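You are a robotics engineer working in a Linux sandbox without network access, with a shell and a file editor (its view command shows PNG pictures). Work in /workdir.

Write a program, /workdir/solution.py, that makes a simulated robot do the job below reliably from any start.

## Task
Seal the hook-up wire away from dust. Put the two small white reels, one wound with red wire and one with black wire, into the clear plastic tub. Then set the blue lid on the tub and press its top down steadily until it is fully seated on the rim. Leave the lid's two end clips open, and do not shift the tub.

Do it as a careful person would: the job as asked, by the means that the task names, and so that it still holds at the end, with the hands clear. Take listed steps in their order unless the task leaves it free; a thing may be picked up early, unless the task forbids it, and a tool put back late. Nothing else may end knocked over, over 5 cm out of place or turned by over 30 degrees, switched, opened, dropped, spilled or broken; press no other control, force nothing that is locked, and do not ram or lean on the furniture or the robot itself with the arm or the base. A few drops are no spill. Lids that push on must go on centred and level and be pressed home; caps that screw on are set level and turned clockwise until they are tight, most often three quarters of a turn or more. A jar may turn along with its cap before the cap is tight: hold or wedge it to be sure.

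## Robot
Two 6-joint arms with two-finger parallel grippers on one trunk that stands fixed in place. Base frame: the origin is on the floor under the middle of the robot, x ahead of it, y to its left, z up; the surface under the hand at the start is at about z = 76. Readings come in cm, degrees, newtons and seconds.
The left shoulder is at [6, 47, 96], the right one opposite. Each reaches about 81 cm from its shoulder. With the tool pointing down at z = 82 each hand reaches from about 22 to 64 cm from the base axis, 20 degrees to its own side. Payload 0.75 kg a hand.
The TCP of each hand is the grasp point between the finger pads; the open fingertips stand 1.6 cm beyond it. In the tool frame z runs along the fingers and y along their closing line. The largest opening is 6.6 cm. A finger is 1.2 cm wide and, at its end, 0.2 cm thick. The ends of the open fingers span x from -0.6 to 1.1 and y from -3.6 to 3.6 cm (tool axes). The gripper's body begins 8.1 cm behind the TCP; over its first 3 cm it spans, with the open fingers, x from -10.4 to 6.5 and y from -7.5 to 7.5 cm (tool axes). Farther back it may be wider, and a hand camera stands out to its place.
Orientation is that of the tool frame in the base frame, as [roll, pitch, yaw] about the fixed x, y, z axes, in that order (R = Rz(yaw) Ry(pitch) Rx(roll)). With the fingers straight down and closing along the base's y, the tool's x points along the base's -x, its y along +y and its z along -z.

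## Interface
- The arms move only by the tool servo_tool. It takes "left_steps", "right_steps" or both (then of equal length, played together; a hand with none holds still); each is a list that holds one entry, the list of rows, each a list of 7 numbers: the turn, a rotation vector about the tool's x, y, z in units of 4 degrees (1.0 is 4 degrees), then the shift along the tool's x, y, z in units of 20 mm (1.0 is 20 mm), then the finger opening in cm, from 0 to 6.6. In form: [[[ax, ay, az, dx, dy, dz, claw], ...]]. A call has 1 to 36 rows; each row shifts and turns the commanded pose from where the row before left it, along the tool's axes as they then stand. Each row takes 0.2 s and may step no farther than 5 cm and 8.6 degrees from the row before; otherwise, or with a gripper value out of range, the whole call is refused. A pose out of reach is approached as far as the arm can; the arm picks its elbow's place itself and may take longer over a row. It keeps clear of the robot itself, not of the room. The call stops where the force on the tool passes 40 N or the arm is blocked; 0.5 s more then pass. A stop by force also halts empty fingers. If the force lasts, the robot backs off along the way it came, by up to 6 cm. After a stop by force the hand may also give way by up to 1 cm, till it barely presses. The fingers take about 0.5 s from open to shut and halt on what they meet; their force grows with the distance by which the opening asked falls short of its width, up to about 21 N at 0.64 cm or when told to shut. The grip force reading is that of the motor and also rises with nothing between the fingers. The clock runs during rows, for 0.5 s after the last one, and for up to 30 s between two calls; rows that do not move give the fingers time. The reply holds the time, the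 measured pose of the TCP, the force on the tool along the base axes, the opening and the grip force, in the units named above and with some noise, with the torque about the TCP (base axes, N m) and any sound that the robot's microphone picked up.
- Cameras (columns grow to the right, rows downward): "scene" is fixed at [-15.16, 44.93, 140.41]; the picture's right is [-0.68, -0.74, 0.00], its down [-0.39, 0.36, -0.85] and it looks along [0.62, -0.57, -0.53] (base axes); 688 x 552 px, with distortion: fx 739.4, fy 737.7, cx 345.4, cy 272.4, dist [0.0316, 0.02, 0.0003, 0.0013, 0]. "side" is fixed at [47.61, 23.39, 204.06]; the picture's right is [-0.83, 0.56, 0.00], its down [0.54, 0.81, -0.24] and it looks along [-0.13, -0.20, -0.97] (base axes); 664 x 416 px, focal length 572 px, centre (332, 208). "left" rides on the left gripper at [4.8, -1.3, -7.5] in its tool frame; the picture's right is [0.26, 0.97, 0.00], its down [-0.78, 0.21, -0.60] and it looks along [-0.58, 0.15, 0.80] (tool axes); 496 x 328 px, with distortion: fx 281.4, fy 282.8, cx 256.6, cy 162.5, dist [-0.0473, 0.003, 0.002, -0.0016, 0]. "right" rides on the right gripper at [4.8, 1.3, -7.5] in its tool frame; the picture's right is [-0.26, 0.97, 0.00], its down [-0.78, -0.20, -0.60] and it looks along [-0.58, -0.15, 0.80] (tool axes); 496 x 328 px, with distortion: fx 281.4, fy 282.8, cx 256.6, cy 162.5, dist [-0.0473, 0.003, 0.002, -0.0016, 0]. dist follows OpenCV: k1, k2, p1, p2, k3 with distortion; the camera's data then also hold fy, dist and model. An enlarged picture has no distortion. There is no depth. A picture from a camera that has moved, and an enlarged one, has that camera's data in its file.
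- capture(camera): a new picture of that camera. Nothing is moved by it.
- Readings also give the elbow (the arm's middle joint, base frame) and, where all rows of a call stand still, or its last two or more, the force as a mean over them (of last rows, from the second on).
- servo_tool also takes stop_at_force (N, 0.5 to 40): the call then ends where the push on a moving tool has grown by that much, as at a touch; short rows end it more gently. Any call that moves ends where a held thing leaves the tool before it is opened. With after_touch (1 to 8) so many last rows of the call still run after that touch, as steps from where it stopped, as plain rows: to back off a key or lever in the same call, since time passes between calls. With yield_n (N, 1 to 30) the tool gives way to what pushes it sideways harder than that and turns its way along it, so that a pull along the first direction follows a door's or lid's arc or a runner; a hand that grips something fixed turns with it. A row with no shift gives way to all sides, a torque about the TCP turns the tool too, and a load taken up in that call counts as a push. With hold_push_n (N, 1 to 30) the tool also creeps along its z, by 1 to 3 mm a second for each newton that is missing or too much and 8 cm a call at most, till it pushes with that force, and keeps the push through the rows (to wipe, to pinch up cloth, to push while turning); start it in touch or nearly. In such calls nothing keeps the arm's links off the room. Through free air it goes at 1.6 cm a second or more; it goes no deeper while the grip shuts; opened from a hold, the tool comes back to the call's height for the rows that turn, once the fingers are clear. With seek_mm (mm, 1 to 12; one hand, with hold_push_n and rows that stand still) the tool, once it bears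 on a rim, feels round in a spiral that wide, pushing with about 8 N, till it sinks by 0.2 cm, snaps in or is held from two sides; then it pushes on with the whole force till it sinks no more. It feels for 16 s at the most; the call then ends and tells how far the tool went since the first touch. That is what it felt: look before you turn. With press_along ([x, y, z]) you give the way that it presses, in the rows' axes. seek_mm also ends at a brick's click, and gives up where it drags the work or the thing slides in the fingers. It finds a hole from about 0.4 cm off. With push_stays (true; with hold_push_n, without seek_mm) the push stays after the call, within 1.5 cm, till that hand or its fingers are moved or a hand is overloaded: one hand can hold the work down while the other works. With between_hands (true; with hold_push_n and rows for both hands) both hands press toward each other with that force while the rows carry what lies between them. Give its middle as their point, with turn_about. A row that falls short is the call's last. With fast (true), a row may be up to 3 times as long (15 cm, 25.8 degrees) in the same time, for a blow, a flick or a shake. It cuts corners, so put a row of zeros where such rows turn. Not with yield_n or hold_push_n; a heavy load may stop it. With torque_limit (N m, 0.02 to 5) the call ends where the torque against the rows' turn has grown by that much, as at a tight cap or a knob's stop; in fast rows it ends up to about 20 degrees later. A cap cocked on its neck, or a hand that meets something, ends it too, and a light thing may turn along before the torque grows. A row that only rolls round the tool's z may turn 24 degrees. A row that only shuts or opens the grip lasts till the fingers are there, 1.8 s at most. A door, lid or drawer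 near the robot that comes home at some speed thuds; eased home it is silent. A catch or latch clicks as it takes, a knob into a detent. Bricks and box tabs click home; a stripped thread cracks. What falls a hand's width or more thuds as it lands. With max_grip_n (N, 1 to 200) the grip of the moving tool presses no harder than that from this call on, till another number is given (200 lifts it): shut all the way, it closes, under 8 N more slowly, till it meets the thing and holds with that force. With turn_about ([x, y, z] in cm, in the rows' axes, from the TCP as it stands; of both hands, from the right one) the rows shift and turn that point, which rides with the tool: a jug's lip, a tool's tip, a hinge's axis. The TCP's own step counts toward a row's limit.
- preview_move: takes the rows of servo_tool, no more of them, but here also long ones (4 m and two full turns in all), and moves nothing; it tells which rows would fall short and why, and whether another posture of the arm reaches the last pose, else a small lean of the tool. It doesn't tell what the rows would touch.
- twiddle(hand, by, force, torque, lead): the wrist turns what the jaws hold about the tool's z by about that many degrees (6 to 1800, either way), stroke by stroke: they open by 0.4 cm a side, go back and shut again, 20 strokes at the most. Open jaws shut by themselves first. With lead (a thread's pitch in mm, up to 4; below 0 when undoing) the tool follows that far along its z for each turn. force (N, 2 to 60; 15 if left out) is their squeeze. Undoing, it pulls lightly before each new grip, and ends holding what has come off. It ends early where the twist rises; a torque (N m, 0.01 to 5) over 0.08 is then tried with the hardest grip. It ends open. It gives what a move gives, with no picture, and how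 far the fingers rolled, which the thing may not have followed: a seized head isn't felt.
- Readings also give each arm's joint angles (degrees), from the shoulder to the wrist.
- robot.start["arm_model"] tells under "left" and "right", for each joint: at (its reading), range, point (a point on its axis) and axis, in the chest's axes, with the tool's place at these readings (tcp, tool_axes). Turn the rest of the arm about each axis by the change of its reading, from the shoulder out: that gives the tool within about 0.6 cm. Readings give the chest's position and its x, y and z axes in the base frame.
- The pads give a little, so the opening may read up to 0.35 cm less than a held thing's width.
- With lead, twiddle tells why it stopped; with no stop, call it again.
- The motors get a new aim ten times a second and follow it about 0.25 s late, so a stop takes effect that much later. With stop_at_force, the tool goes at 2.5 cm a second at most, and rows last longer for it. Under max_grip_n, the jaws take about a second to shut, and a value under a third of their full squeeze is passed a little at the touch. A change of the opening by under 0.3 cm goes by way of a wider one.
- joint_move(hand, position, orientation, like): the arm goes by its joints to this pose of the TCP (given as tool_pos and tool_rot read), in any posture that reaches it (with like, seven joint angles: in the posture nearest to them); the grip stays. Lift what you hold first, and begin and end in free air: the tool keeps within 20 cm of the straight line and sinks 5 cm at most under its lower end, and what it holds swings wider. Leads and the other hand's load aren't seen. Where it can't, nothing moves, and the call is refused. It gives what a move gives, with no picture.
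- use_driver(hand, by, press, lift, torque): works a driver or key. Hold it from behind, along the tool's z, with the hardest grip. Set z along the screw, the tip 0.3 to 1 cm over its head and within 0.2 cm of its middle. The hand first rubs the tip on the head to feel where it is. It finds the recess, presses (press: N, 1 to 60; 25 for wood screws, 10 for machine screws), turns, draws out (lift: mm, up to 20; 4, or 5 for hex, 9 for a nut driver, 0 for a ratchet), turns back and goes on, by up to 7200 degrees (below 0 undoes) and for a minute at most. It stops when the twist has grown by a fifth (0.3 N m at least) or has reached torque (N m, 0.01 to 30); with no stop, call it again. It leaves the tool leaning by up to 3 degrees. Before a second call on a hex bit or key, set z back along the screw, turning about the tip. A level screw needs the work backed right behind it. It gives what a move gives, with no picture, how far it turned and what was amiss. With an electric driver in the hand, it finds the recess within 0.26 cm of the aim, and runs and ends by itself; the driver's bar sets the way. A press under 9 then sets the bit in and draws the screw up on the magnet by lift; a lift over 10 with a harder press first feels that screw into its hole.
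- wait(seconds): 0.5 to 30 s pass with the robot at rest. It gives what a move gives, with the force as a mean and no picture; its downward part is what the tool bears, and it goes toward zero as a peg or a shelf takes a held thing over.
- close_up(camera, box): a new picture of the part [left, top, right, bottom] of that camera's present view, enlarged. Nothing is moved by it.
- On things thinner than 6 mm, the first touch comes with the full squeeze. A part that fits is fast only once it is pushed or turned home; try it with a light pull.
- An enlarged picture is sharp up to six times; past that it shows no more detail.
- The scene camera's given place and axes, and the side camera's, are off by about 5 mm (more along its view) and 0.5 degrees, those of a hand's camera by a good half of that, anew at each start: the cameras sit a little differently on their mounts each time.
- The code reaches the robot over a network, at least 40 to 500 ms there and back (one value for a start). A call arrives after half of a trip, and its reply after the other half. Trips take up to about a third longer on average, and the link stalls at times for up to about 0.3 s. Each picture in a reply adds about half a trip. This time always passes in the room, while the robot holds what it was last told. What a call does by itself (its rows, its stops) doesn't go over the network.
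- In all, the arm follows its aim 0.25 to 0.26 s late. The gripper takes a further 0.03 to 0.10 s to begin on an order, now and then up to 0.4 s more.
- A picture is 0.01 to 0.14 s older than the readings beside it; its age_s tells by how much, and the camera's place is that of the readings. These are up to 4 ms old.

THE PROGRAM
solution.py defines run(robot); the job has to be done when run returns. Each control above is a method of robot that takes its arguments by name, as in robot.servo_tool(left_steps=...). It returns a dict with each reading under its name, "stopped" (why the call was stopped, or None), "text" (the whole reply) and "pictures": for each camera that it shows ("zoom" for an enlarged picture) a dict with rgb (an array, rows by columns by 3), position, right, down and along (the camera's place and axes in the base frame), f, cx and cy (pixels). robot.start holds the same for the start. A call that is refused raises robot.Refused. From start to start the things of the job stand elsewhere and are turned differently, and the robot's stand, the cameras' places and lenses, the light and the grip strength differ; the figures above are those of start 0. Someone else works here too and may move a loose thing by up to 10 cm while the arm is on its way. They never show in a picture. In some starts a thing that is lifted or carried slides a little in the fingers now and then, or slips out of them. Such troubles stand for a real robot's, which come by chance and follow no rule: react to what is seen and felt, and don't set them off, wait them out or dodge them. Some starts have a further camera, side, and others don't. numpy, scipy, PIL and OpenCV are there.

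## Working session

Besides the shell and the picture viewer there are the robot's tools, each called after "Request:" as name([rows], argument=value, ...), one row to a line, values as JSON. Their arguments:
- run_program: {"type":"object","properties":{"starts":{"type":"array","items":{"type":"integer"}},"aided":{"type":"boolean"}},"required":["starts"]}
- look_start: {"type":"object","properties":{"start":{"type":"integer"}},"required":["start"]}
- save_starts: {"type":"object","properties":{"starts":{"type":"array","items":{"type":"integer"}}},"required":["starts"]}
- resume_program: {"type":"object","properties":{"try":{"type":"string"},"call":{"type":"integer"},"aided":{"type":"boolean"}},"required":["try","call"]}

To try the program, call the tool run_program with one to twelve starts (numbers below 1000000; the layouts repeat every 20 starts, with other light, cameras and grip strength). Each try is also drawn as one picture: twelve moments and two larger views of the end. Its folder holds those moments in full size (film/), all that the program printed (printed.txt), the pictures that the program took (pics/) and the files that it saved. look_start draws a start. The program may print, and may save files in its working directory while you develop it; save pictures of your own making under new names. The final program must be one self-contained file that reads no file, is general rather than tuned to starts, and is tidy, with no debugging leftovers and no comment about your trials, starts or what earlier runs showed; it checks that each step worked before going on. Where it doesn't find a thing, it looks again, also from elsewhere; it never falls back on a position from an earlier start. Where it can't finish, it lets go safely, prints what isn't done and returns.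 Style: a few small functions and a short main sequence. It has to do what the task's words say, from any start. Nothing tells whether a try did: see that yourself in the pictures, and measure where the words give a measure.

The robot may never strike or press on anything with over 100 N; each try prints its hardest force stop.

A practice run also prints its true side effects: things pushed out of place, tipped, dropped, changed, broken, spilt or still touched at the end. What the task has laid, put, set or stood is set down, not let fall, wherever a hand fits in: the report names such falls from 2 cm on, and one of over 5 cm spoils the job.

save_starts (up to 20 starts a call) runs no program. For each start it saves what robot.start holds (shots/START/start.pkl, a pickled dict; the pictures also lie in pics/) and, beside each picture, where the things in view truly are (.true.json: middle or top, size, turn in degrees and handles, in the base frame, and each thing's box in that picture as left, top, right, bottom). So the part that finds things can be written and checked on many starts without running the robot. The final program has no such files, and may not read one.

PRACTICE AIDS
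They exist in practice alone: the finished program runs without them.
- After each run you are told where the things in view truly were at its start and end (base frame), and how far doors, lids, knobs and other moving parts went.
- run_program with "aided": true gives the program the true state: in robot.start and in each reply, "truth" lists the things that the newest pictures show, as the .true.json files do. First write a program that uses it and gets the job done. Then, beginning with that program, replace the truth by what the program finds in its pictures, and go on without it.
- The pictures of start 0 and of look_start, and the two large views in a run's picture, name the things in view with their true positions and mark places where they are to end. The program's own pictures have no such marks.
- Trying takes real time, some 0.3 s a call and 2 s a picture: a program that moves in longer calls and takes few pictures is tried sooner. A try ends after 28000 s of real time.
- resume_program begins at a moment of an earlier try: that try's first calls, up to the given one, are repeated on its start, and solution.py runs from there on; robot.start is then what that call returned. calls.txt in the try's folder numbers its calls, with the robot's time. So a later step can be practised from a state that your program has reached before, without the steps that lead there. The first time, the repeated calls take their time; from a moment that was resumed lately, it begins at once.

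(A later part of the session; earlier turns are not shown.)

View /workdir/runs/040_start4028/film.png

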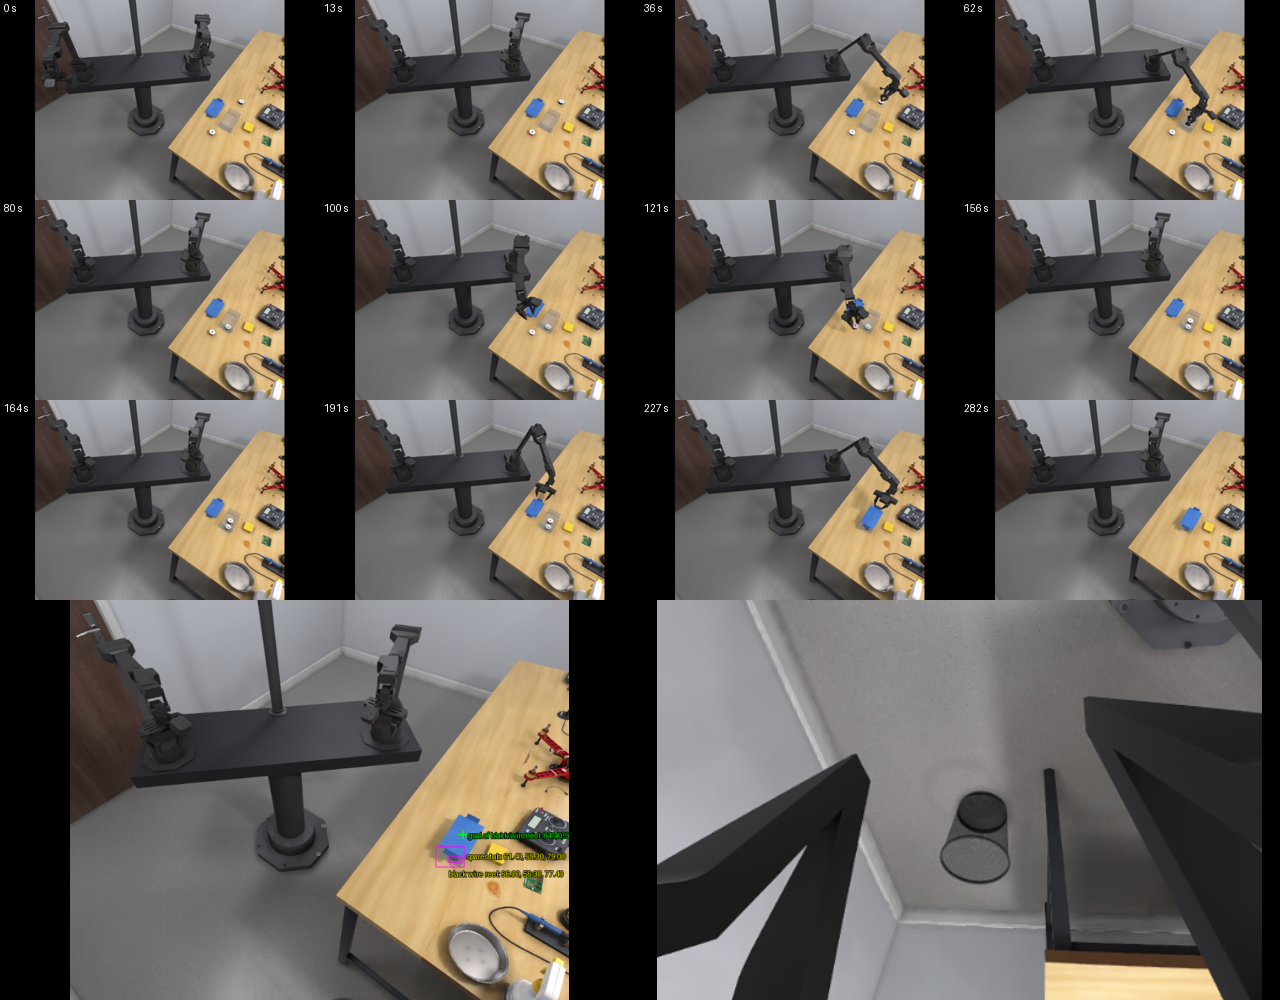

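Request:
run_program(starts=[4030,4031,4032,4033,4034,4035,4036,4037,4038,4039])

```text
start 4030: the program ran to its end; ended at 324 s after 185 calls; force stops 0; side effects: none; picture: runs/041_start4030/film.png
truly, at the start (base frame, cm): red wire reel middle [42.5, -21.9, 77.2], turned -91.0 degrees; spares tub middle [47.8, 2.0, 79.0], turned 99.0 degrees; black wire reel middle [41.7, 17.9, 77.2], turned -93.0 degrees; left lid clip middle [32.0, 14.5, 76.7], turned to 99.9 degrees (shut 0.0, open 100.0); tub lid middle [32.0, 5.0, 76.3], turned -90.0 degrees; right lid clip middle [32.0, -4.5, 76.7], turned to 99.9 degrees (shut 0.0, open 100.0); sponge middle [57.5, 2.5, 76.9]; transmitter bind button middle [62.4, 15.7, 80.2], slid to -0.0 (shut 0.0, open 0.2); red arming switch middle [63.6, 27.9, 81.4], turned to -22.0 degrees (shut -22.0, open 22.0); yaw stick middle [68.1, 15.9, 82.3], turned to 0.0 degrees (shut -26.0, open 26.0); fourth propeller nut middle [55.5, 42.8, 86.9], turned -90.0 degrees; transmitter power switch middle [68.3, 20.9, 81.4], turned to -22.0 degrees (shut -22.0, open 22.0); fourth motor middle [55.5, 42.8, 83.4], turned to 0.0 degrees (shut 0.0, open 360.0); throttle stick middle [68.1, 26.0, 81.9], turned to -26.0 degrees (shut -26.0, open 26.0); radio transmitter middle [71.9, 20.4, 78.3], turned -98.0 degrees
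truly, at the end (base frame, cm): red wire reel middle [48.9, 2.0, 77.4], turned -65.0 degrees; spares tub middle [47.7, 1.7, 79.0], turned 99.0 degrees; black wire reel middle [50.3, -3.0, 77.4], turned -35.0 degrees; fourth propeller nut middle [55.5, 42.8, 86.9], turned -90.0 degrees; fourth motor middle [55.5, 42.8, 83.4], turned to 0.0 degrees (shut 0.0, open 360.0); left lid clip middle [46.2, 11.0, 82.3], turned to 100.0 degrees (shut 0.0, open 100.0); right lid clip middle [49.3, -7.7, 82.3], turned to 100.0 degrees (shut 0.0, open 100.0); red arming switch middle [63.6, 27.9, 81.4], turned to -22.0 degrees (shut -22.0, open 22.0); steel parts dish middle [62.5, -34.0, 78.1], turned -90.0 degrees
truly, parts that move: left lid clip turns from 0 (shut) to 100 (open) degrees: 99.9 at the start, 98 to 100 on the way, 100 at the end; right lid clip turns from 0 (shut) to 100 (open) degrees: 99.9 at the start, 99.9 to 100 on the way, 100 at the end; transmitter bind button slides from 0 (shut) to 2 (open) mm: -0 at the start, -0 to -0 on the way, -0 at the end; red arming switch turns from -22 (shut) to 22 (open) degrees: -22 at the start, -22 to -22 on the way, -22 at the end; yaw stick turns from -26 (shut) to 26 (open) degrees: 0 at the start, 0 to 0 on the way, 0 at the end; transmitter power switch turns from -22 (shut) to 22 (open) degrees: -22 at the start, -22 to -22 on the way, -22 at the end; fourth motor turns from 0 (shut) to 360 (open) degrees: 0 at the start, 0 to 0 on the way, 0 at the end; throttle stick turns from -26 (shut) to 26 (open) degrees: -26 at the start, -26 to -26 on the way, -26 at the end
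stow_reels: the reel is not where it was
close_tub: stopped in row 14 (left hand): the held thing left the tool; the commanded pose is now the measured one

start 4031: the program ran to its end; ended at 262 s after 154 calls; force stops 0; side effects: none; picture: runs/041_start4031/film.png
truly, at the start (base frame, cm): red wire reel middle [34.3, -17.9, 77.2], turned -63.0 degrees; spares tub middle [47.3, -9.4, 79.0], turned 77.0 degrees; black wire reel middle [47.4, 10.5, 77.2], turned -114.0 degrees; left lid clip middle [32.0, 4.5, 76.7], turned to 99.9 degrees (shut 0.0, open 100.0); tub lid middle [32.0, -5.0, 76.3], turned -90.0 degrees; right lid clip middle [32.0, -14.5, 76.7], turned to 99.9 degrees (shut 0.0, open 100.0); transmitter bind button middle [62.4, 5.7, 80.2], slid to -0.0 (shut 0.0, open 0.2); fourth propeller nut middle [55.5, 32.8, 86.9], turned -90.0 degrees; sponge middle [57.5, -7.5, 76.9]; red arming switch middle [63.6, 17.9, 81.4], turned to -22.0 degrees (shut -22.0, open 22.0); fourth motor middle [55.5, 32.8, 83.4], turned to 0.0 degrees (shut 0.0, open 360.0); yaw stick middle [68.1, 5.9, 82.3], turned to 0.0 degrees (shut -26.0, open 26.0); transmitter power switch middle [68.3, 10.9, 81.4], turned to -22.0 degrees (shut -22.0, open 22.0); throttle stick middle [68.1, 16.0, 81.9], turned to -26.0 degrees (shut -26.0, open 26.0); radio transmitter middle [71.9, 10.4, 78.3], turned -98.0 degrees
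truly, at the end (base frame, cm): red wire reel middle [48.6, -3.7, 77.4], turned -173.0 degrees; spares tub middle [47.4, -9.0, 79.0], turned 78.0 degrees; black wire reel middle [48.5, -10.3, 77.4], turned -141.0 degrees; right lid clip middle [45.4, -18.2, 82.3], turned to 100.0 degrees (shut 0.0, open 100.0); fourth propeller nut middle [55.5, 32.8, 86.9], turned -90.0 degrees; fourth motor middle [55.5, 32.8, 83.4], turned to 0.0 degrees (shut 0.0, open 360.0); tub lid middle [47.4, -9.0, 81.9], turned -102.0 degrees; radio module middle [61.9, 49.5, 84.4], turned -40.0 degrees; steel washer middle [60.5, -43.4, 77.5], turned -90.0 degrees; steel washer middle [61.7, -46.4, 77.5], turned -90.0 degrees; steel parts dish middle [62.5, -44.0, 78.1], turned -90.0 degrees
truly, parts that move: left lid clip turns from 0 (shut) to 100 (open) degrees: 99.9 at the start, 99.9 to 100 on the way, 100 at the end; right lid clip turns from 0 (shut) to 100 (open) degrees: 99.9 at the start, 98 to 100 on the way, 100 at the end; transmitter bind button slides from 0 (shut) to 2 (open) mm: -0 at the start, -0 to -0 on the way, -0 at the end; red arming switch turns from -22 (shut) to 22 (open) degrees: -22 at the start, -22 to -22 on the way, -22 at the end; fourth motor turns from 0 (shut) to 360 (open) degrees: 0 at the start, 0 to 0 on the way, 0 at the end; yaw stick turns from -26 (shut) to 26 (open) degrees: 0 at the start, 0 to 0 on the way, 0 at the end; transmitter power switch turns from -22 (shut) to 22 (open) degrees: -22 at the start, -22 to -22 on the way, -22 at the end; throttle stick turns from -26 (shut) to 26 (open) degrees: -26 at the start, -26 to -26 on the way, -26 at the end

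start 4032: the program ran to its end; ended at 266 s after 149 calls; force stops 0; side effects: none; picture: runs/041_start4032/film.png
truly, at the start (base frame, cm): red wire reel middle [38.2, -18.6, 77.2], turned -150.0 degrees; spares tub middle [45.0, 5.0, 79.0], turned -90.0 degrees; black wire reel middle [42.1, 16.8, 77.2], turned -5.0 degrees; left lid clip middle [32.0, 14.5, 76.7], turned to 99.9 degrees (shut 0.0, open 100.0); right lid clip middle [32.0, -4.5, 76.7], turned to 99.9 degrees (shut 0.0, open 100.0); tub lid middle [32.0, 5.0, 76.3], turned -90.0 degrees; transmitter bind button middle [62.4, 15.7, 80.2], slid to -0.0 (shut 0.0, open 0.2); fourth propeller nut middle [55.5, 42.8, 86.9], turned -90.0 degrees; red arming switch middle [63.6, 27.9, 81.4], turned to -22.0 degrees (shut -22.0, open 22.0); sponge middle [57.5, 2.5, 76.9]; fourth motor middle [55.5, 42.8, 83.4], turned to 0.0 degrees (shut 0.0, open 360.0); yaw stick middle [68.1, 15.9, 82.3], turned to 0.0 degrees (shut -26.0, open 26.0); transmitter power switch middle [68.3, 21.0, 81.4], turned to -22.0 degrees (shut -22.0, open 22.0); throttle stick middle [68.1, 26.0, 81.9], turned to -26.0 degrees (shut -26.0, open 26.0); radio transmitter middle [71.9, 20.5, 78.3], turned -98.0 degrees; green power board middle [70.0, 0.0, 76.2], turned -84.0 degrees
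truly, at the end (base frame, cm): red wire reel middle [45.7, 6.3, 77.4], turned -108.0 degrees; spares tub middle [44.9, 4.9, 79.0], turned -90.0 degrees; black wire reel middle [44.6, 0.0, 77.4], turned 78.0 degrees; left lid clip middle [44.8, 14.4, 82.3], turned to 100.0 degrees (shut 0.0, open 100.0); fourth motor middle [55.5, 42.8, 83.4], turned to 0.0 degrees (shut 0.0, open 360.0); tub lid middle [44.8, 4.9, 81.9], turned -90.0 degrees; right lid clip middle [44.9, -4.6, 82.3], turned to 100.0 degrees (shut 0.0, open 100.0); red arming switch middle [63.6, 27.9, 81.4], turned to -22.0 degrees (shut -22.0, open 22.0); steel parts dish middle [62.5, -34.0, 78.1], turned -90.0 degrees
truly, parts that move: left lid clip turns from 0 (shut) to 100 (open) degrees: 99.9 at the start, 98 to 100 on the way, 100 at the end; right lid clip turns from 0 (shut) to 100 (open) degrees: 99.9 at the start, 99.9 to 100 on the way, 100 at the end; transmitter bind button slides from 0 (shut) to 2 (open) mm: -0 at the start, -0 to -0 on the way, -0 at the end; red arming switch turns from -22 (shut) to 22 (open) degrees: -22 at the start, -22 to -22 on the way, -22 at the end; fourth motor turns from 0 (shut) to 360 (open) degrees: 0 at the start, 0 to 0 on the way, 0 at the end; yaw stick turns from -26 (shut) to 26 (open) degrees: 0 at the start, 0 to 0 on the way, 0 at the end; transmitter power switch turns from -22 (shut) to 22 (open) degrees: -22 at the start, -22 to -22 on the way, -22 at the end; throttle stick turns from -26 (shut) to 26 (open) degrees: -26 at the start, -26 to -26 on the way, -26 at the end
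stow_reels: the reel is not where it was

start 4033: the program ran to its end; ended at 277 s after 124 calls; force stops 0; side effects: none; picture: runs/041_start4033/film.png
truly, at the start (base frame, cm): red wire reel middle [35.8, -14.5, 77.2], turned 49.0 degrees; spares tub middle [48.2, 7.2, 79.0], turned -95.0 degrees; black wire reel middle [43.0, 22.3, 77.2], turned -80.0 degrees; left lid clip middle [37.0, 19.5, 76.7], turned to 99.9 degrees (shut 0.0, open 100.0); tub lid middle [37.0, 10.0, 76.3], turned -90.0 degrees; right lid clip middle [37.0, 0.5, 76.7], turned to 99.9 degrees (shut 0.0, open 100.0); transmitter bind button middle [67.4, 20.7, 80.2], slid to -0.0 (shut 0.0, open 0.2); sponge middle [62.5, 7.5, 76.9]; red arming switch middle [68.6, 32.9, 81.4], turned to -22.0 degrees (shut -22.0, open 22.0); fourth motor middle [60.5, 47.8, 83.4], turned to 0.0 degrees (shut 0.0, open 360.0); yaw stick middle [73.1, 20.9, 82.3], turned to 0.0 degrees (shut -26.0, open 26.0); transmitter power switch middle [73.3, 25.9, 81.4], turned to -22.0 degrees (shut -22.0, open 22.0); throttle stick middle [73.1, 31.0, 81.9], turned to -26.0 degrees (shut -26.0, open 26.0); radio transmitter middle [76.9, 25.4, 78.3], turned -98.0 degrees
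truly, at the end (base frame, cm): red wire reel middle [49.2, 1.8, 77.4], turned 95.0 degrees; spares tub middle [48.4, 6.9, 79.0], turned -94.0 degrees; black wire reel middle [49.5, 8.2, 77.4], turned 24.0 degrees; left lid clip middle [49.1, 16.4, 82.3], turned to 100.0 degrees (shut 0.0, open 100.0); tub lid middle [48.4, 6.9, 82.0], turned -94.0 degrees; fourth motor middle [60.5, 47.8, 83.4], turned to 0.0 degrees (shut 0.0, open 360.0); right lid clip middle [47.7, -2.5, 82.3], turned to 100.0 degrees (shut 0.0, open 100.0)
truly, parts that move: left lid clip turns from 0 (shut) to 100 (open) degrees: 99.9 at the start, 98 to 100 on the way, 100 at the end; right lid clip turns from 0 (shut) to 100 (open) degrees: 99.9 at the start, 99.9 to 100 on the way, 100 at the end; transmitter bind button slides from 0 (shut) to 2 (open) mm: -0 at the start, -0 to -0 on the way, -0 at the end; red arming switch turns from -22 (shut) to 22 (open) degrees: -22 at the start, -22 to -22 on the way, -22 at the end; fourth motor turns from 0 (shut) to 360 (open) degrees: 0 at the start, 0 to 0 on the way, 0 at the end; yaw stick turns from -26 (shut) to 26 (open) degrees: 0 at the start, 0 to 0 on the way, 0 at the end; transmitter power switch turns from -22 (shut) to 22 (open) degrees: -22 at the start, -22 to -22 on the way, -22 at the end; throttle stick turns from -26 (shut) to 26 (open) degrees: -26 at the start, -26 to -26 on the way, -26 at the end

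start 4034: the program ran to its end; ended at 358 s after 205 calls; force stops 0; side effects: none; picture: runs/041_start4034/film.png
truly, at the start (base frame, cm): red wire reel middle [41.0, -15.6, 77.2], turned -107.0 degrees; spares tub middle [52.0, -6.2, 79.0], turned 96.0 degrees; black wire reel middle [51.4, 16.8, 77.2], turned 146.0 degrees; right lid clip middle [37.0, -9.5, 76.7], turned to 99.9 degrees (shut 0.0, open 100.0); left lid clip middle [37.0, 9.5, 76.7], turned to 99.9 degrees (shut 0.0, open 100.0); tub lid middle [37.0, 0.0, 76.3], turned -90.0 degrees; sponge middle [62.5, -2.5, 76.9]; transmitter bind button middle [67.4, 10.7, 80.2], slid to -0.0 (shut 0.0, open 0.2); fourth propeller nut middle [60.5, 37.8, 86.9], turned -90.0 degrees; red arming switch middle [68.6, 22.9, 81.4], turned to -22.0 degrees (shut -22.0, open 22.0); fourth motor middle [60.5, 37.8, 83.4], turned to 0.0 degrees (shut 0.0, open 360.0); yaw stick middle [73.1, 10.9, 82.3], turned to 0.0 degrees (shut -26.0, open 26.0)
truly, at the end (base frame, cm): red wire reel middle [54.0, -7.1, 77.4], turned -148.0 degrees; spares tub middle [51.7, -5.7, 79.0], turned 97.0 degrees; black wire reel middle [52.3, -0.1, 77.4], turned 180.0 degrees; fourth propeller nut middle [60.5, 37.8, 86.9], turned -90.0 degrees; fourth motor middle [60.5, 37.8, 83.4], turned to 0.0 degrees (shut 0.0, open 360.0); right lid clip middle [52.8, -15.2, 82.3], turned to 100.0 degrees (shut 0.0, open 100.0); tub lid middle [51.7, -5.7, 82.0], turned -83.0 degrees
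truly, parts that move: right lid clip turns from 0 (shut) to 100 (open) degrees: 99.9 at the start, 98.1 to 100 on the way, 100 at the end; left lid clip turns from 0 (shut) to 100 (open) degrees: 99.9 at the start, 99.9 to 100 on the way, 100 at the end; transmitter bind button slides from 0 (shut) to 2 (open) mm: -0 at the start, -0 to -0 on the way, -0 at the end; red arming switch turns from -22 (shut) to 22 (open) degrees: -22 at the start, -22 to -22 on the way, -22 at the end; fourth motor turns from 0 (shut) to 360 (open) degrees: 0 at the start, 0 to 0 on the way, 0 at the end; yaw stick turns from -26 (shut) to 26 (open) degrees: 0 at the start, 0 to 0 on the way, 0 at the end; transmitter power switch turns from -22 (shut) to 22 (open) degrees: -22 at the start, -22 to -22 on the way, -22 at the end; throttle stick turns from -26 (shut) to 26 (open) degrees: -26 at the start, -26 to -26 on the way, -26 at the end
stow_reels: stopped in row 11 (left hand): the held thing left the tool; the commanded pose is now the measured one
stow_reels: stopped in row 13 (right hand): the held thing left the tool; the commanded pose is now the measured one

start 4035: the program ran to its end; ended at 343 s after 169 calls; force stops 0; side effects: none; picture: runs/041_start4035/film.png
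truly, at the start (base frame, cm): red wire reel middle [42.5, -20.6, 77.2], turned 117.0 degrees; spares tub middle [45.3, 10.2, 79.0], turned -105.0 degrees; black wire reel middle [32.4, 16.1, 77.2], turned -60.0 degrees; right lid clip middle [32.0, -9.5, 76.7], turned to 99.9 degrees (shut 0.0, open 100.0); tub lid middle [32.0, 0.0, 76.3], turned -90.0 degrees; left lid clip middle [32.0, 9.5, 76.7], turned to 99.9 degrees (shut 0.0, open 100.0); fourth propeller nut middle [55.5, 37.8, 86.9], turned -90.0 degrees; fourth motor middle [55.5, 37.8, 83.4], turned to 0.0 degrees (shut 0.0, open 360.0); sponge middle [57.5, -2.5, 76.9]; red arming switch middle [63.6, 22.9, 81.4], turned to -22.0 degrees (shut -22.0, open 22.0); transmitter bind button middle [62.4, 10.7, 80.2], slid to -0.0 (shut 0.0, open 0.2)
truly, at the end (base frame, cm): red wire reel middle [45.0, 6.6, 77.4], turned -11.0 degrees; spares tub middle [45.4, 10.0, 79.0], turned -105.0 degrees; black wire reel middle [46.9, 13.1, 77.4], turned -12.0 degrees; fourth propeller nut middle [55.5, 37.8, 86.9], turned -90.0 degrees; left lid clip middle [47.8, 19.2, 82.3], turned to 100.0 degrees (shut 0.0, open 100.0); fourth motor middle [55.5, 37.8, 83.4], turned to 0.0 degrees (shut 0.0, open 360.0); tub lid middle [45.4, 10.0, 82.0], turned -105.0 degrees; radio module middle [61.9, 54.5, 84.4], turned -40.0 degrees; steel parts dish middle [62.5, -39.0, 78.1], turned -90.0 degrees; red arming switch middle [63.6, 22.9, 81.4], turned to -22.0 degrees (shut -22.0, open 22.0); right lid clip middle [42.9, 0.9, 82.3], turned to 100.0 degrees (shut 0.0, open 100.0)
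truly, parts that move: right lid clip turns from 0 (shut) to 100 (open) degrees: 99.9 at the start, 99.9 to 100 on the way, 100 at the end; left lid clip turns from 0 (shut) to 100 (open) degrees: 99.9 at the start, 98.1 to 100 on the way, 100 at the end; fourth motor turns from 0 (shut) to 360 (open) degrees: 0 at the start, 0 to 0 on the way, 0 at the end; red arming switch turns from -22 (shut) to 22 (open) degrees: -22 at the start, -22 to -22 on the way, -22 at the end; transmitter bind button slides from 0 (shut) to 2 (open) mm: -0 at the start, -0 to -0 on the way, -0 at the end; yaw stick turns from -26 (shut) to 26 (open) degrees: 0 at the start, 0 to 0 on the way, 0 at the end; throttle stick turns from -26 (shut) to 26 (open) degrees: -26 at the start, -26 to -26 on the way, -26 at the end; transmitter power switch turns from -22 (shut) to 22 (open) degrees: -22 at the start, -22 to -22 on the way, -22 at the end
stow_reels: the reel is not where it was

start 4036: the program ran to its end; ended at 267 s after 156 calls; force stops 0; side effects: none; picture: runs/041_start4036/film.png
truly, at the start (base frame, cm): red wire reel middle [46.3, -19.0, 77.2], turned -109.0 degrees; spares tub middle [44.2, 8.5, 79.0], turned 76.0 degrees; black wire reel middle [32.2, 18.4, 77.2], turned 152.0 degrees; right lid clip middle [32.0, -4.5, 76.7], turned to 99.9 degrees (shut 0.0, open 100.0); tub lid middle [32.0, 5.0, 76.3], turned -90.0 degrees; left lid clip middle [32.0, 14.5, 76.7], turned to 99.9 degrees (shut 0.0, open 100.0); sponge middle [57.5, 2.5, 76.9]; transmitter bind button middle [62.4, 15.7, 80.2], slid to -0.0 (shut 0.0, open 0.2); red arming switch middle [63.6, 27.9, 81.4], turned to -22.0 degrees (shut -22.0, open 22.0); yaw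 stick middle [68.1, 15.9, 82.3], turned to 0.0 degrees (shut -26.0, open 26.0); steel parts dish middle [62.5, -34.0, 78.1], turned -90.0 degrees; steel washer middle [61.7, -36.4, 77.5], turned -90.0 degrees; transmitter power switch middle [68.3, 21.0, 81.4], turned to -22.0 degrees (shut -22.0, open 22.0); throttle stick middle [68.1, 26.0, 81.9], turned to -26.0 degrees (shut -26.0, open 26.0)
truly, at the end (base frame, cm): red wire reel middle [45.9, 11.5, 77.4], turned -139.0 degrees; spares tub middle [44.2, 8.4, 79.0], turned 76.0 degrees; black wire reel middle [43.3, 5.1, 77.4], turned -131.0 degrees; fourth propeller nut middle [55.5, 42.8, 86.9], turned -90.0 degrees; left lid clip middle [46.4, 17.6, 82.3], turned to 100.0 degrees (shut 0.0, open 100.0); fourth motor middle [55.5, 42.8, 83.4], turned to 0.0 degrees (shut 0.0, open 360.0); tub lid middle [44.2, 8.4, 82.0], turned -104.0 degrees; steel washer middle [61.7, -36.4, 77.5], turned -90.0 degrees; right lid clip middle [41.9, -0.9, 82.3], turned to 100.0 degrees (shut 0.0, open 100.0); steel parts dish middle [62.5, -34.0, 78.1], turned -90.0 degrees
truly, parts that move: right lid clip turns from 0 (shut) to 100 (open) degrees: 99.9 at the start, 99.9 to 100 on the way, 100 at the end; left lid clip turns from 0 (shut) to 100 (open) degrees: 99.9 at the start, 98.1 to 100 on the way, 100 at the end; transmitter bind button slides from 0 (shut) to 2 (open) mm: -0 at the start, -0 to -0 on the way, -0 at the end; red arming switch turns from -22 (shut) to 22 (open) degrees: -22 at the start, -22 to -22 on the way, -22 at the end; yaw stick turns from -26 (shut) to 26 (open) degrees: 0 at the start, 0 to 0 on the way, 0 at the end; transmitter power switch turns from -22 (shut) to 22 (open) degrees: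 -22 at the start, -22 to -22 on the way, -22 at the end; throttle stick turns from -26 (shut) to 26 (open) degrees: -26 at the start, -26 to -26 on the way, -26 at the end; fourth motor turns from 0 (shut) to 360 (open) degrees: 0 at the start, 0 to 0 on the way, 0 at the end

start 4037: the program ran to its end; ended at 278 s after 168 calls; force stops 0; side effects: none; picture: runs/041_start4037/film.png
truly, at the start (base frame, cm): red wire reel middle [42.2, -18.4, 77.2], turned -98.0 degrees; spares tub middle [45.0, 5.0, 79.0], turned -90.0 degrees; black wire reel middle [34.4, 17.9, 77.2], turned -171.0 degrees; right lid clip middle [32.0, -4.5, 76.7], turned to 99.9 degrees (shut 0.0, open 100.0); tub lid middle [32.0, 5.0, 76.3], turned -90.0 degrees; left lid clip middle [32.0, 14.5, 76.7], turned to 99.9 degrees (shut 0.0, open 100.0); sponge middle [57.5, 2.5, 76.9]; steel parts dish middle [62.5, -34.0, 78.1], turned -90.0 degrees
truly, at the end (base frame, cm): red wire reel middle [47.0, -0.2, 77.4], turned -75.0 degrees; spares tub middle [45.1, 4.8, 79.0], turned -90.0 degrees; black wire reel middle [46.2, 6.5, 77.4], turned -100.0 degrees; left lid clip middle [45.0, 14.3, 82.3], turned to 100.0 degrees (shut 0.0, open 100.0); fourth motor middle [55.5, 42.8, 83.4], turned to 0.0 degrees (shut 0.0, open 360.0); tub lid middle [45.1, 4.8, 82.0], turned -90.0 degrees; right lid clip middle [45.2, -4.7, 82.3], turned to 100.0 degrees (shut 0.0, open 100.0); red arming switch middle [63.6, 27.9, 81.4], turned to -22.0 degrees (shut -22.0, open 22.0); steel parts dish middle [62.5, -34.0, 78.1], turned -90.0 degrees
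truly, parts that move: right lid clip turns from 0 (shut) to 100 (open) degrees: 99.9 at the start, 99.9 to 100 on the way, 100 at the end; left lid clip turns from 0 (shut) to 100 (open) degrees: 99.9 at the start, 98 to 100 on the way, 100 at the end; transmitter bind button slides from 0 (shut) to 2 (open) mm: -0 at the start, -0 to -0 on the way, -0 at the end; yaw stick turns from -26 (shut) to 26 (open) degrees: 0 at the start, 0 to 0 on the way, 0 at the end; transmitter power switch turns from -22 (shut) to 22 (open) degrees: -22 at the start, -22 to -22 on the way, -22 at the end; fourth motor turns from 0 (shut) to 360 (open) degrees: 0 at the start, 0 to 0 on the way, 0 at the end; red arming switch turns from -22 (shut) to 22 (open) degrees: -22 at the start, -22 to -22 on the way, -22 at the end; flux remover spray trigger turns from 0 (shut) to 20 (open) degrees: -0 at the start, -0 to -0 on the way, -0 at the end
stow_reels: the reel is not where it was

start 4038: the program ran to its end; ended at 240 s after 124 calls; force stops 0; side effects: none; picture: runs/041_start4038/film.png
truly, at the start (base frame, cm): red wire reel middle [36.9, -14.0, 77.2], turned 94.0 degrees; spares tub middle [47.2, 4.9, 79.0], turned -78.0 degrees; black wire reel middle [34.9, 17.7, 77.2], turned -48.0 degrees; right lid clip middle [32.0, -4.5, 76.7], turned to 99.9 degrees (shut 0.0, open 100.0); left lid clip middle [32.0, 14.5, 76.7], turned to 99.9 degrees (shut 0.0, open 100.0); tub lid middle [32.0, 5.0, 76.3], turned -90.0 degrees; sponge middle [57.5, 2.5, 76.9]; fourth propeller nut middle [55.5, 42.8, 86.9], turned -90.0 degrees; transmitter bind button middle [62.4, 15.7, 80.2], slid to -0.0 (shut 0.0, open 0.2); fourth motor middle [55.5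, 42.8, 83.4], turned to 0.0 degrees (shut 0.0, open 360.0); red arming switch middle [63.6, 27.9, 81.4], turned to -22.0 degrees (shut -22.0, open 22.0)
truly, at the end (base frame, cm): red wire reel middle [49.4, -0.2, 77.4], turned 163.0 degrees; spares tub middle [47.3, 4.7, 79.0], turned -78.0 degrees; black wire reel middle [48.3, 5.4, 77.4], turned 76.0 degrees; fourth propeller nut middle [55.5, 42.8, 86.9], turned -90.0 degrees; left lid clip middle [45.3, 13.9, 82.3], turned to 100.0 degrees (shut 0.0, open 100.0); fourth motor middle [55.5, 42.8, 83.4], turned to 0.0 degrees (shut 0.0, open 360.0); tub lid middle [47.3, 4.6, 81.9], turned -78.0 degrees; red arming switch middle [63.6, 27.9, 81.4], turned to -22.0 degrees (shut -22.0, open 22.0); right lid clip middle [49.3, -4.6, 82.3], turned to 100.0 degrees (shut 0.0, open 100.0); steel parts dish middle [62.5, -34.0, 78.1], turned -90.0 degrees
truly, parts that move: right lid clip turns from 0 (shut) to 100 (open) degrees: 99.9 at the start, 99.9 to 100 on the way, 100 at the end; left lid clip turns from 0 (shut) to 100 (open) degrees: 99.9 at the start, 98 to 100 on the way, 100 at the end; transmitter bind button slides from 0 (shut) to 2 (open) mm: -0 at the start, -0 to -0 on the way, -0 at the end; fourth motor turns from 0 (shut) to 360 (open) degrees: 0 at the start, 0 to 0 on the way, 0 at the end; red arming switch turns from -22 (shut) to 22 (open) degrees: -22 at the start, -22 to -22 on the way, -22 at the end; yaw stick turns from -26 (shut) to 26 (open) degrees: 0 at the start, 0 to 0 on the way, 0 at the end; transmitter power switch turns from -22 (shut) to 22 (open) degrees: -22 at the start, -22 to -22 on the way, -22 at the end; throttle stick turns from -26 (shut) to 26 (open) degrees: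 -26 at the start, -26 to -26 on the way, -26 at the end

start 4039: the program ran to its end; ended at 300 s after 170 calls; force stops 0; side effects: none; picture: runs/041_start4039/film.png
truly, at the start (base frame, cm): red wire reel middle [37.6, -17.2, 77.2], turned 85.0 degrees; spares tub middle [46.4, -5.2, 79.0], turned 89.0 degrees; black wire reel middle [46.1, 7.1, 77.2], turned -168.0 degrees; left lid clip middle [32.0, 4.5, 76.7], turned to 99.9 degrees (shut 0.0, open 100.0); tub lid middle [32.0, -5.0, 76.3], turned -90.0 degrees; right lid clip middle [32.0, -14.5, 76.7], turned to 99.9 degrees (shut 0.0, open 100.0); fourth propeller nut middle [55.5, 32.8, 86.9], turned -90.0 degrees; fourth motor middle [55.5, 32.8, 83.4], turned to 0.0 degrees (shut 0.0, open 360.0); transmitter bind button middle [62.4, 5.7, 80.2], slid to -0.0 (shut 0.0, open 0.2); red arming switch middle [63.6, 17.9, 81.4], turned to -22.0 degrees (shut -22.0, open 22.0); sponge middle [57.5, -7.5, 76.9]; yaw stick middle [68.1, 5.9, 82.3], turned to 0.0 degrees (shut -26.0, open 26.0); throttle stick middle [68.1, 16.0, 81.9], turned to -26.0 degrees (shut -26.0, open 26.0); transmitter power switch middle [68.3, 10.9, 81.4], turned to -22.0 degrees (shut -22.0, open 22.0); radio transmitter middle [71.9, 10.4, 78.3], turned -98.0 degrees
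truly, at the end (base frame, cm): red wire reel middle [47.1, 0.2, 77.4], turned 12.0 degrees; spares tub middle [46.5, -4.9, 79.0], turned 89.0 degrees; black wire reel middle [47.5, -6.4, 77.4], turned -136.0 degrees; fourth propeller nut middle [55.5, 32.8, 86.9], turned -90.0 degrees; fourth motor middle [55.5, 32.8, 83.4], turned to 0.0 degrees (shut 0.0, open 360.0); right lid clip middle [46.3, -14.4, 82.3], turned to 100.0 degrees (shut 0.0, open 100.0); left lid clip middle [46.5, 4.6, 82.3], turned to 100.0 degrees (shut 0.0, open 100.0); radio module middle [61.9, 49.5, 84.4], turned -40.0 degrees; steel washer middle [60.5, -43.4, 77.5], turned -90.0 degrees; third propeller nut middle [52.8, 64.5, 86.9], turned -90.0 degrees; tub lid middle [46.4, -4.9, 81.9], turned -91.0 degrees; steel washer middle [61.7, -46.4, 77.5], turned -90.0 degrees; steel parts dish middle [62.5, -44.0, 78.1], turned -90.0 degrees; third motor middle [52.8, 64.5, 83.4], turned to 0.0 degrees (shut 0.0, open 360.0)
truly, parts that move: left lid clip turns from 0 (shut) to 100 (open) degrees: 99.9 at the start, 99.9 to 100 on the way, 100 at the end; right lid clip turns from 0 (shut) to 100 (open) degrees: 99.9 at the start, 98 to 100 on the way, 100 at the end; fourth motor turns from 0 (shut) to 360 (open) degrees: 0 at the start, 0 to 0 on the way, 0 at the end; transmitter bind button slides from 0 (shut) to 2 (open) mm: -0 at the start, -0 to -0 on the way, -0 at the end; red arming switch turns from -22 (shut) to 22 (open) degrees: -22 at the start, -22 to -22 on the way, -22 at the end; yaw stick turns from -26 (shut) to 26 (open) degrees: 0 at the start, 0 to 0 on the way, 0 at the end; throttle stick turns from -26 (shut) to 26 (open) degrees: -26 at the start, -26 to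 -26 on the way, -26 at the end; transmitter power switch turns from -22 (shut) to 22 (open) degrees: -22 at the start, -22 to -22 on the way, -22 at the end
stow_reels: the reel is not where it was
```

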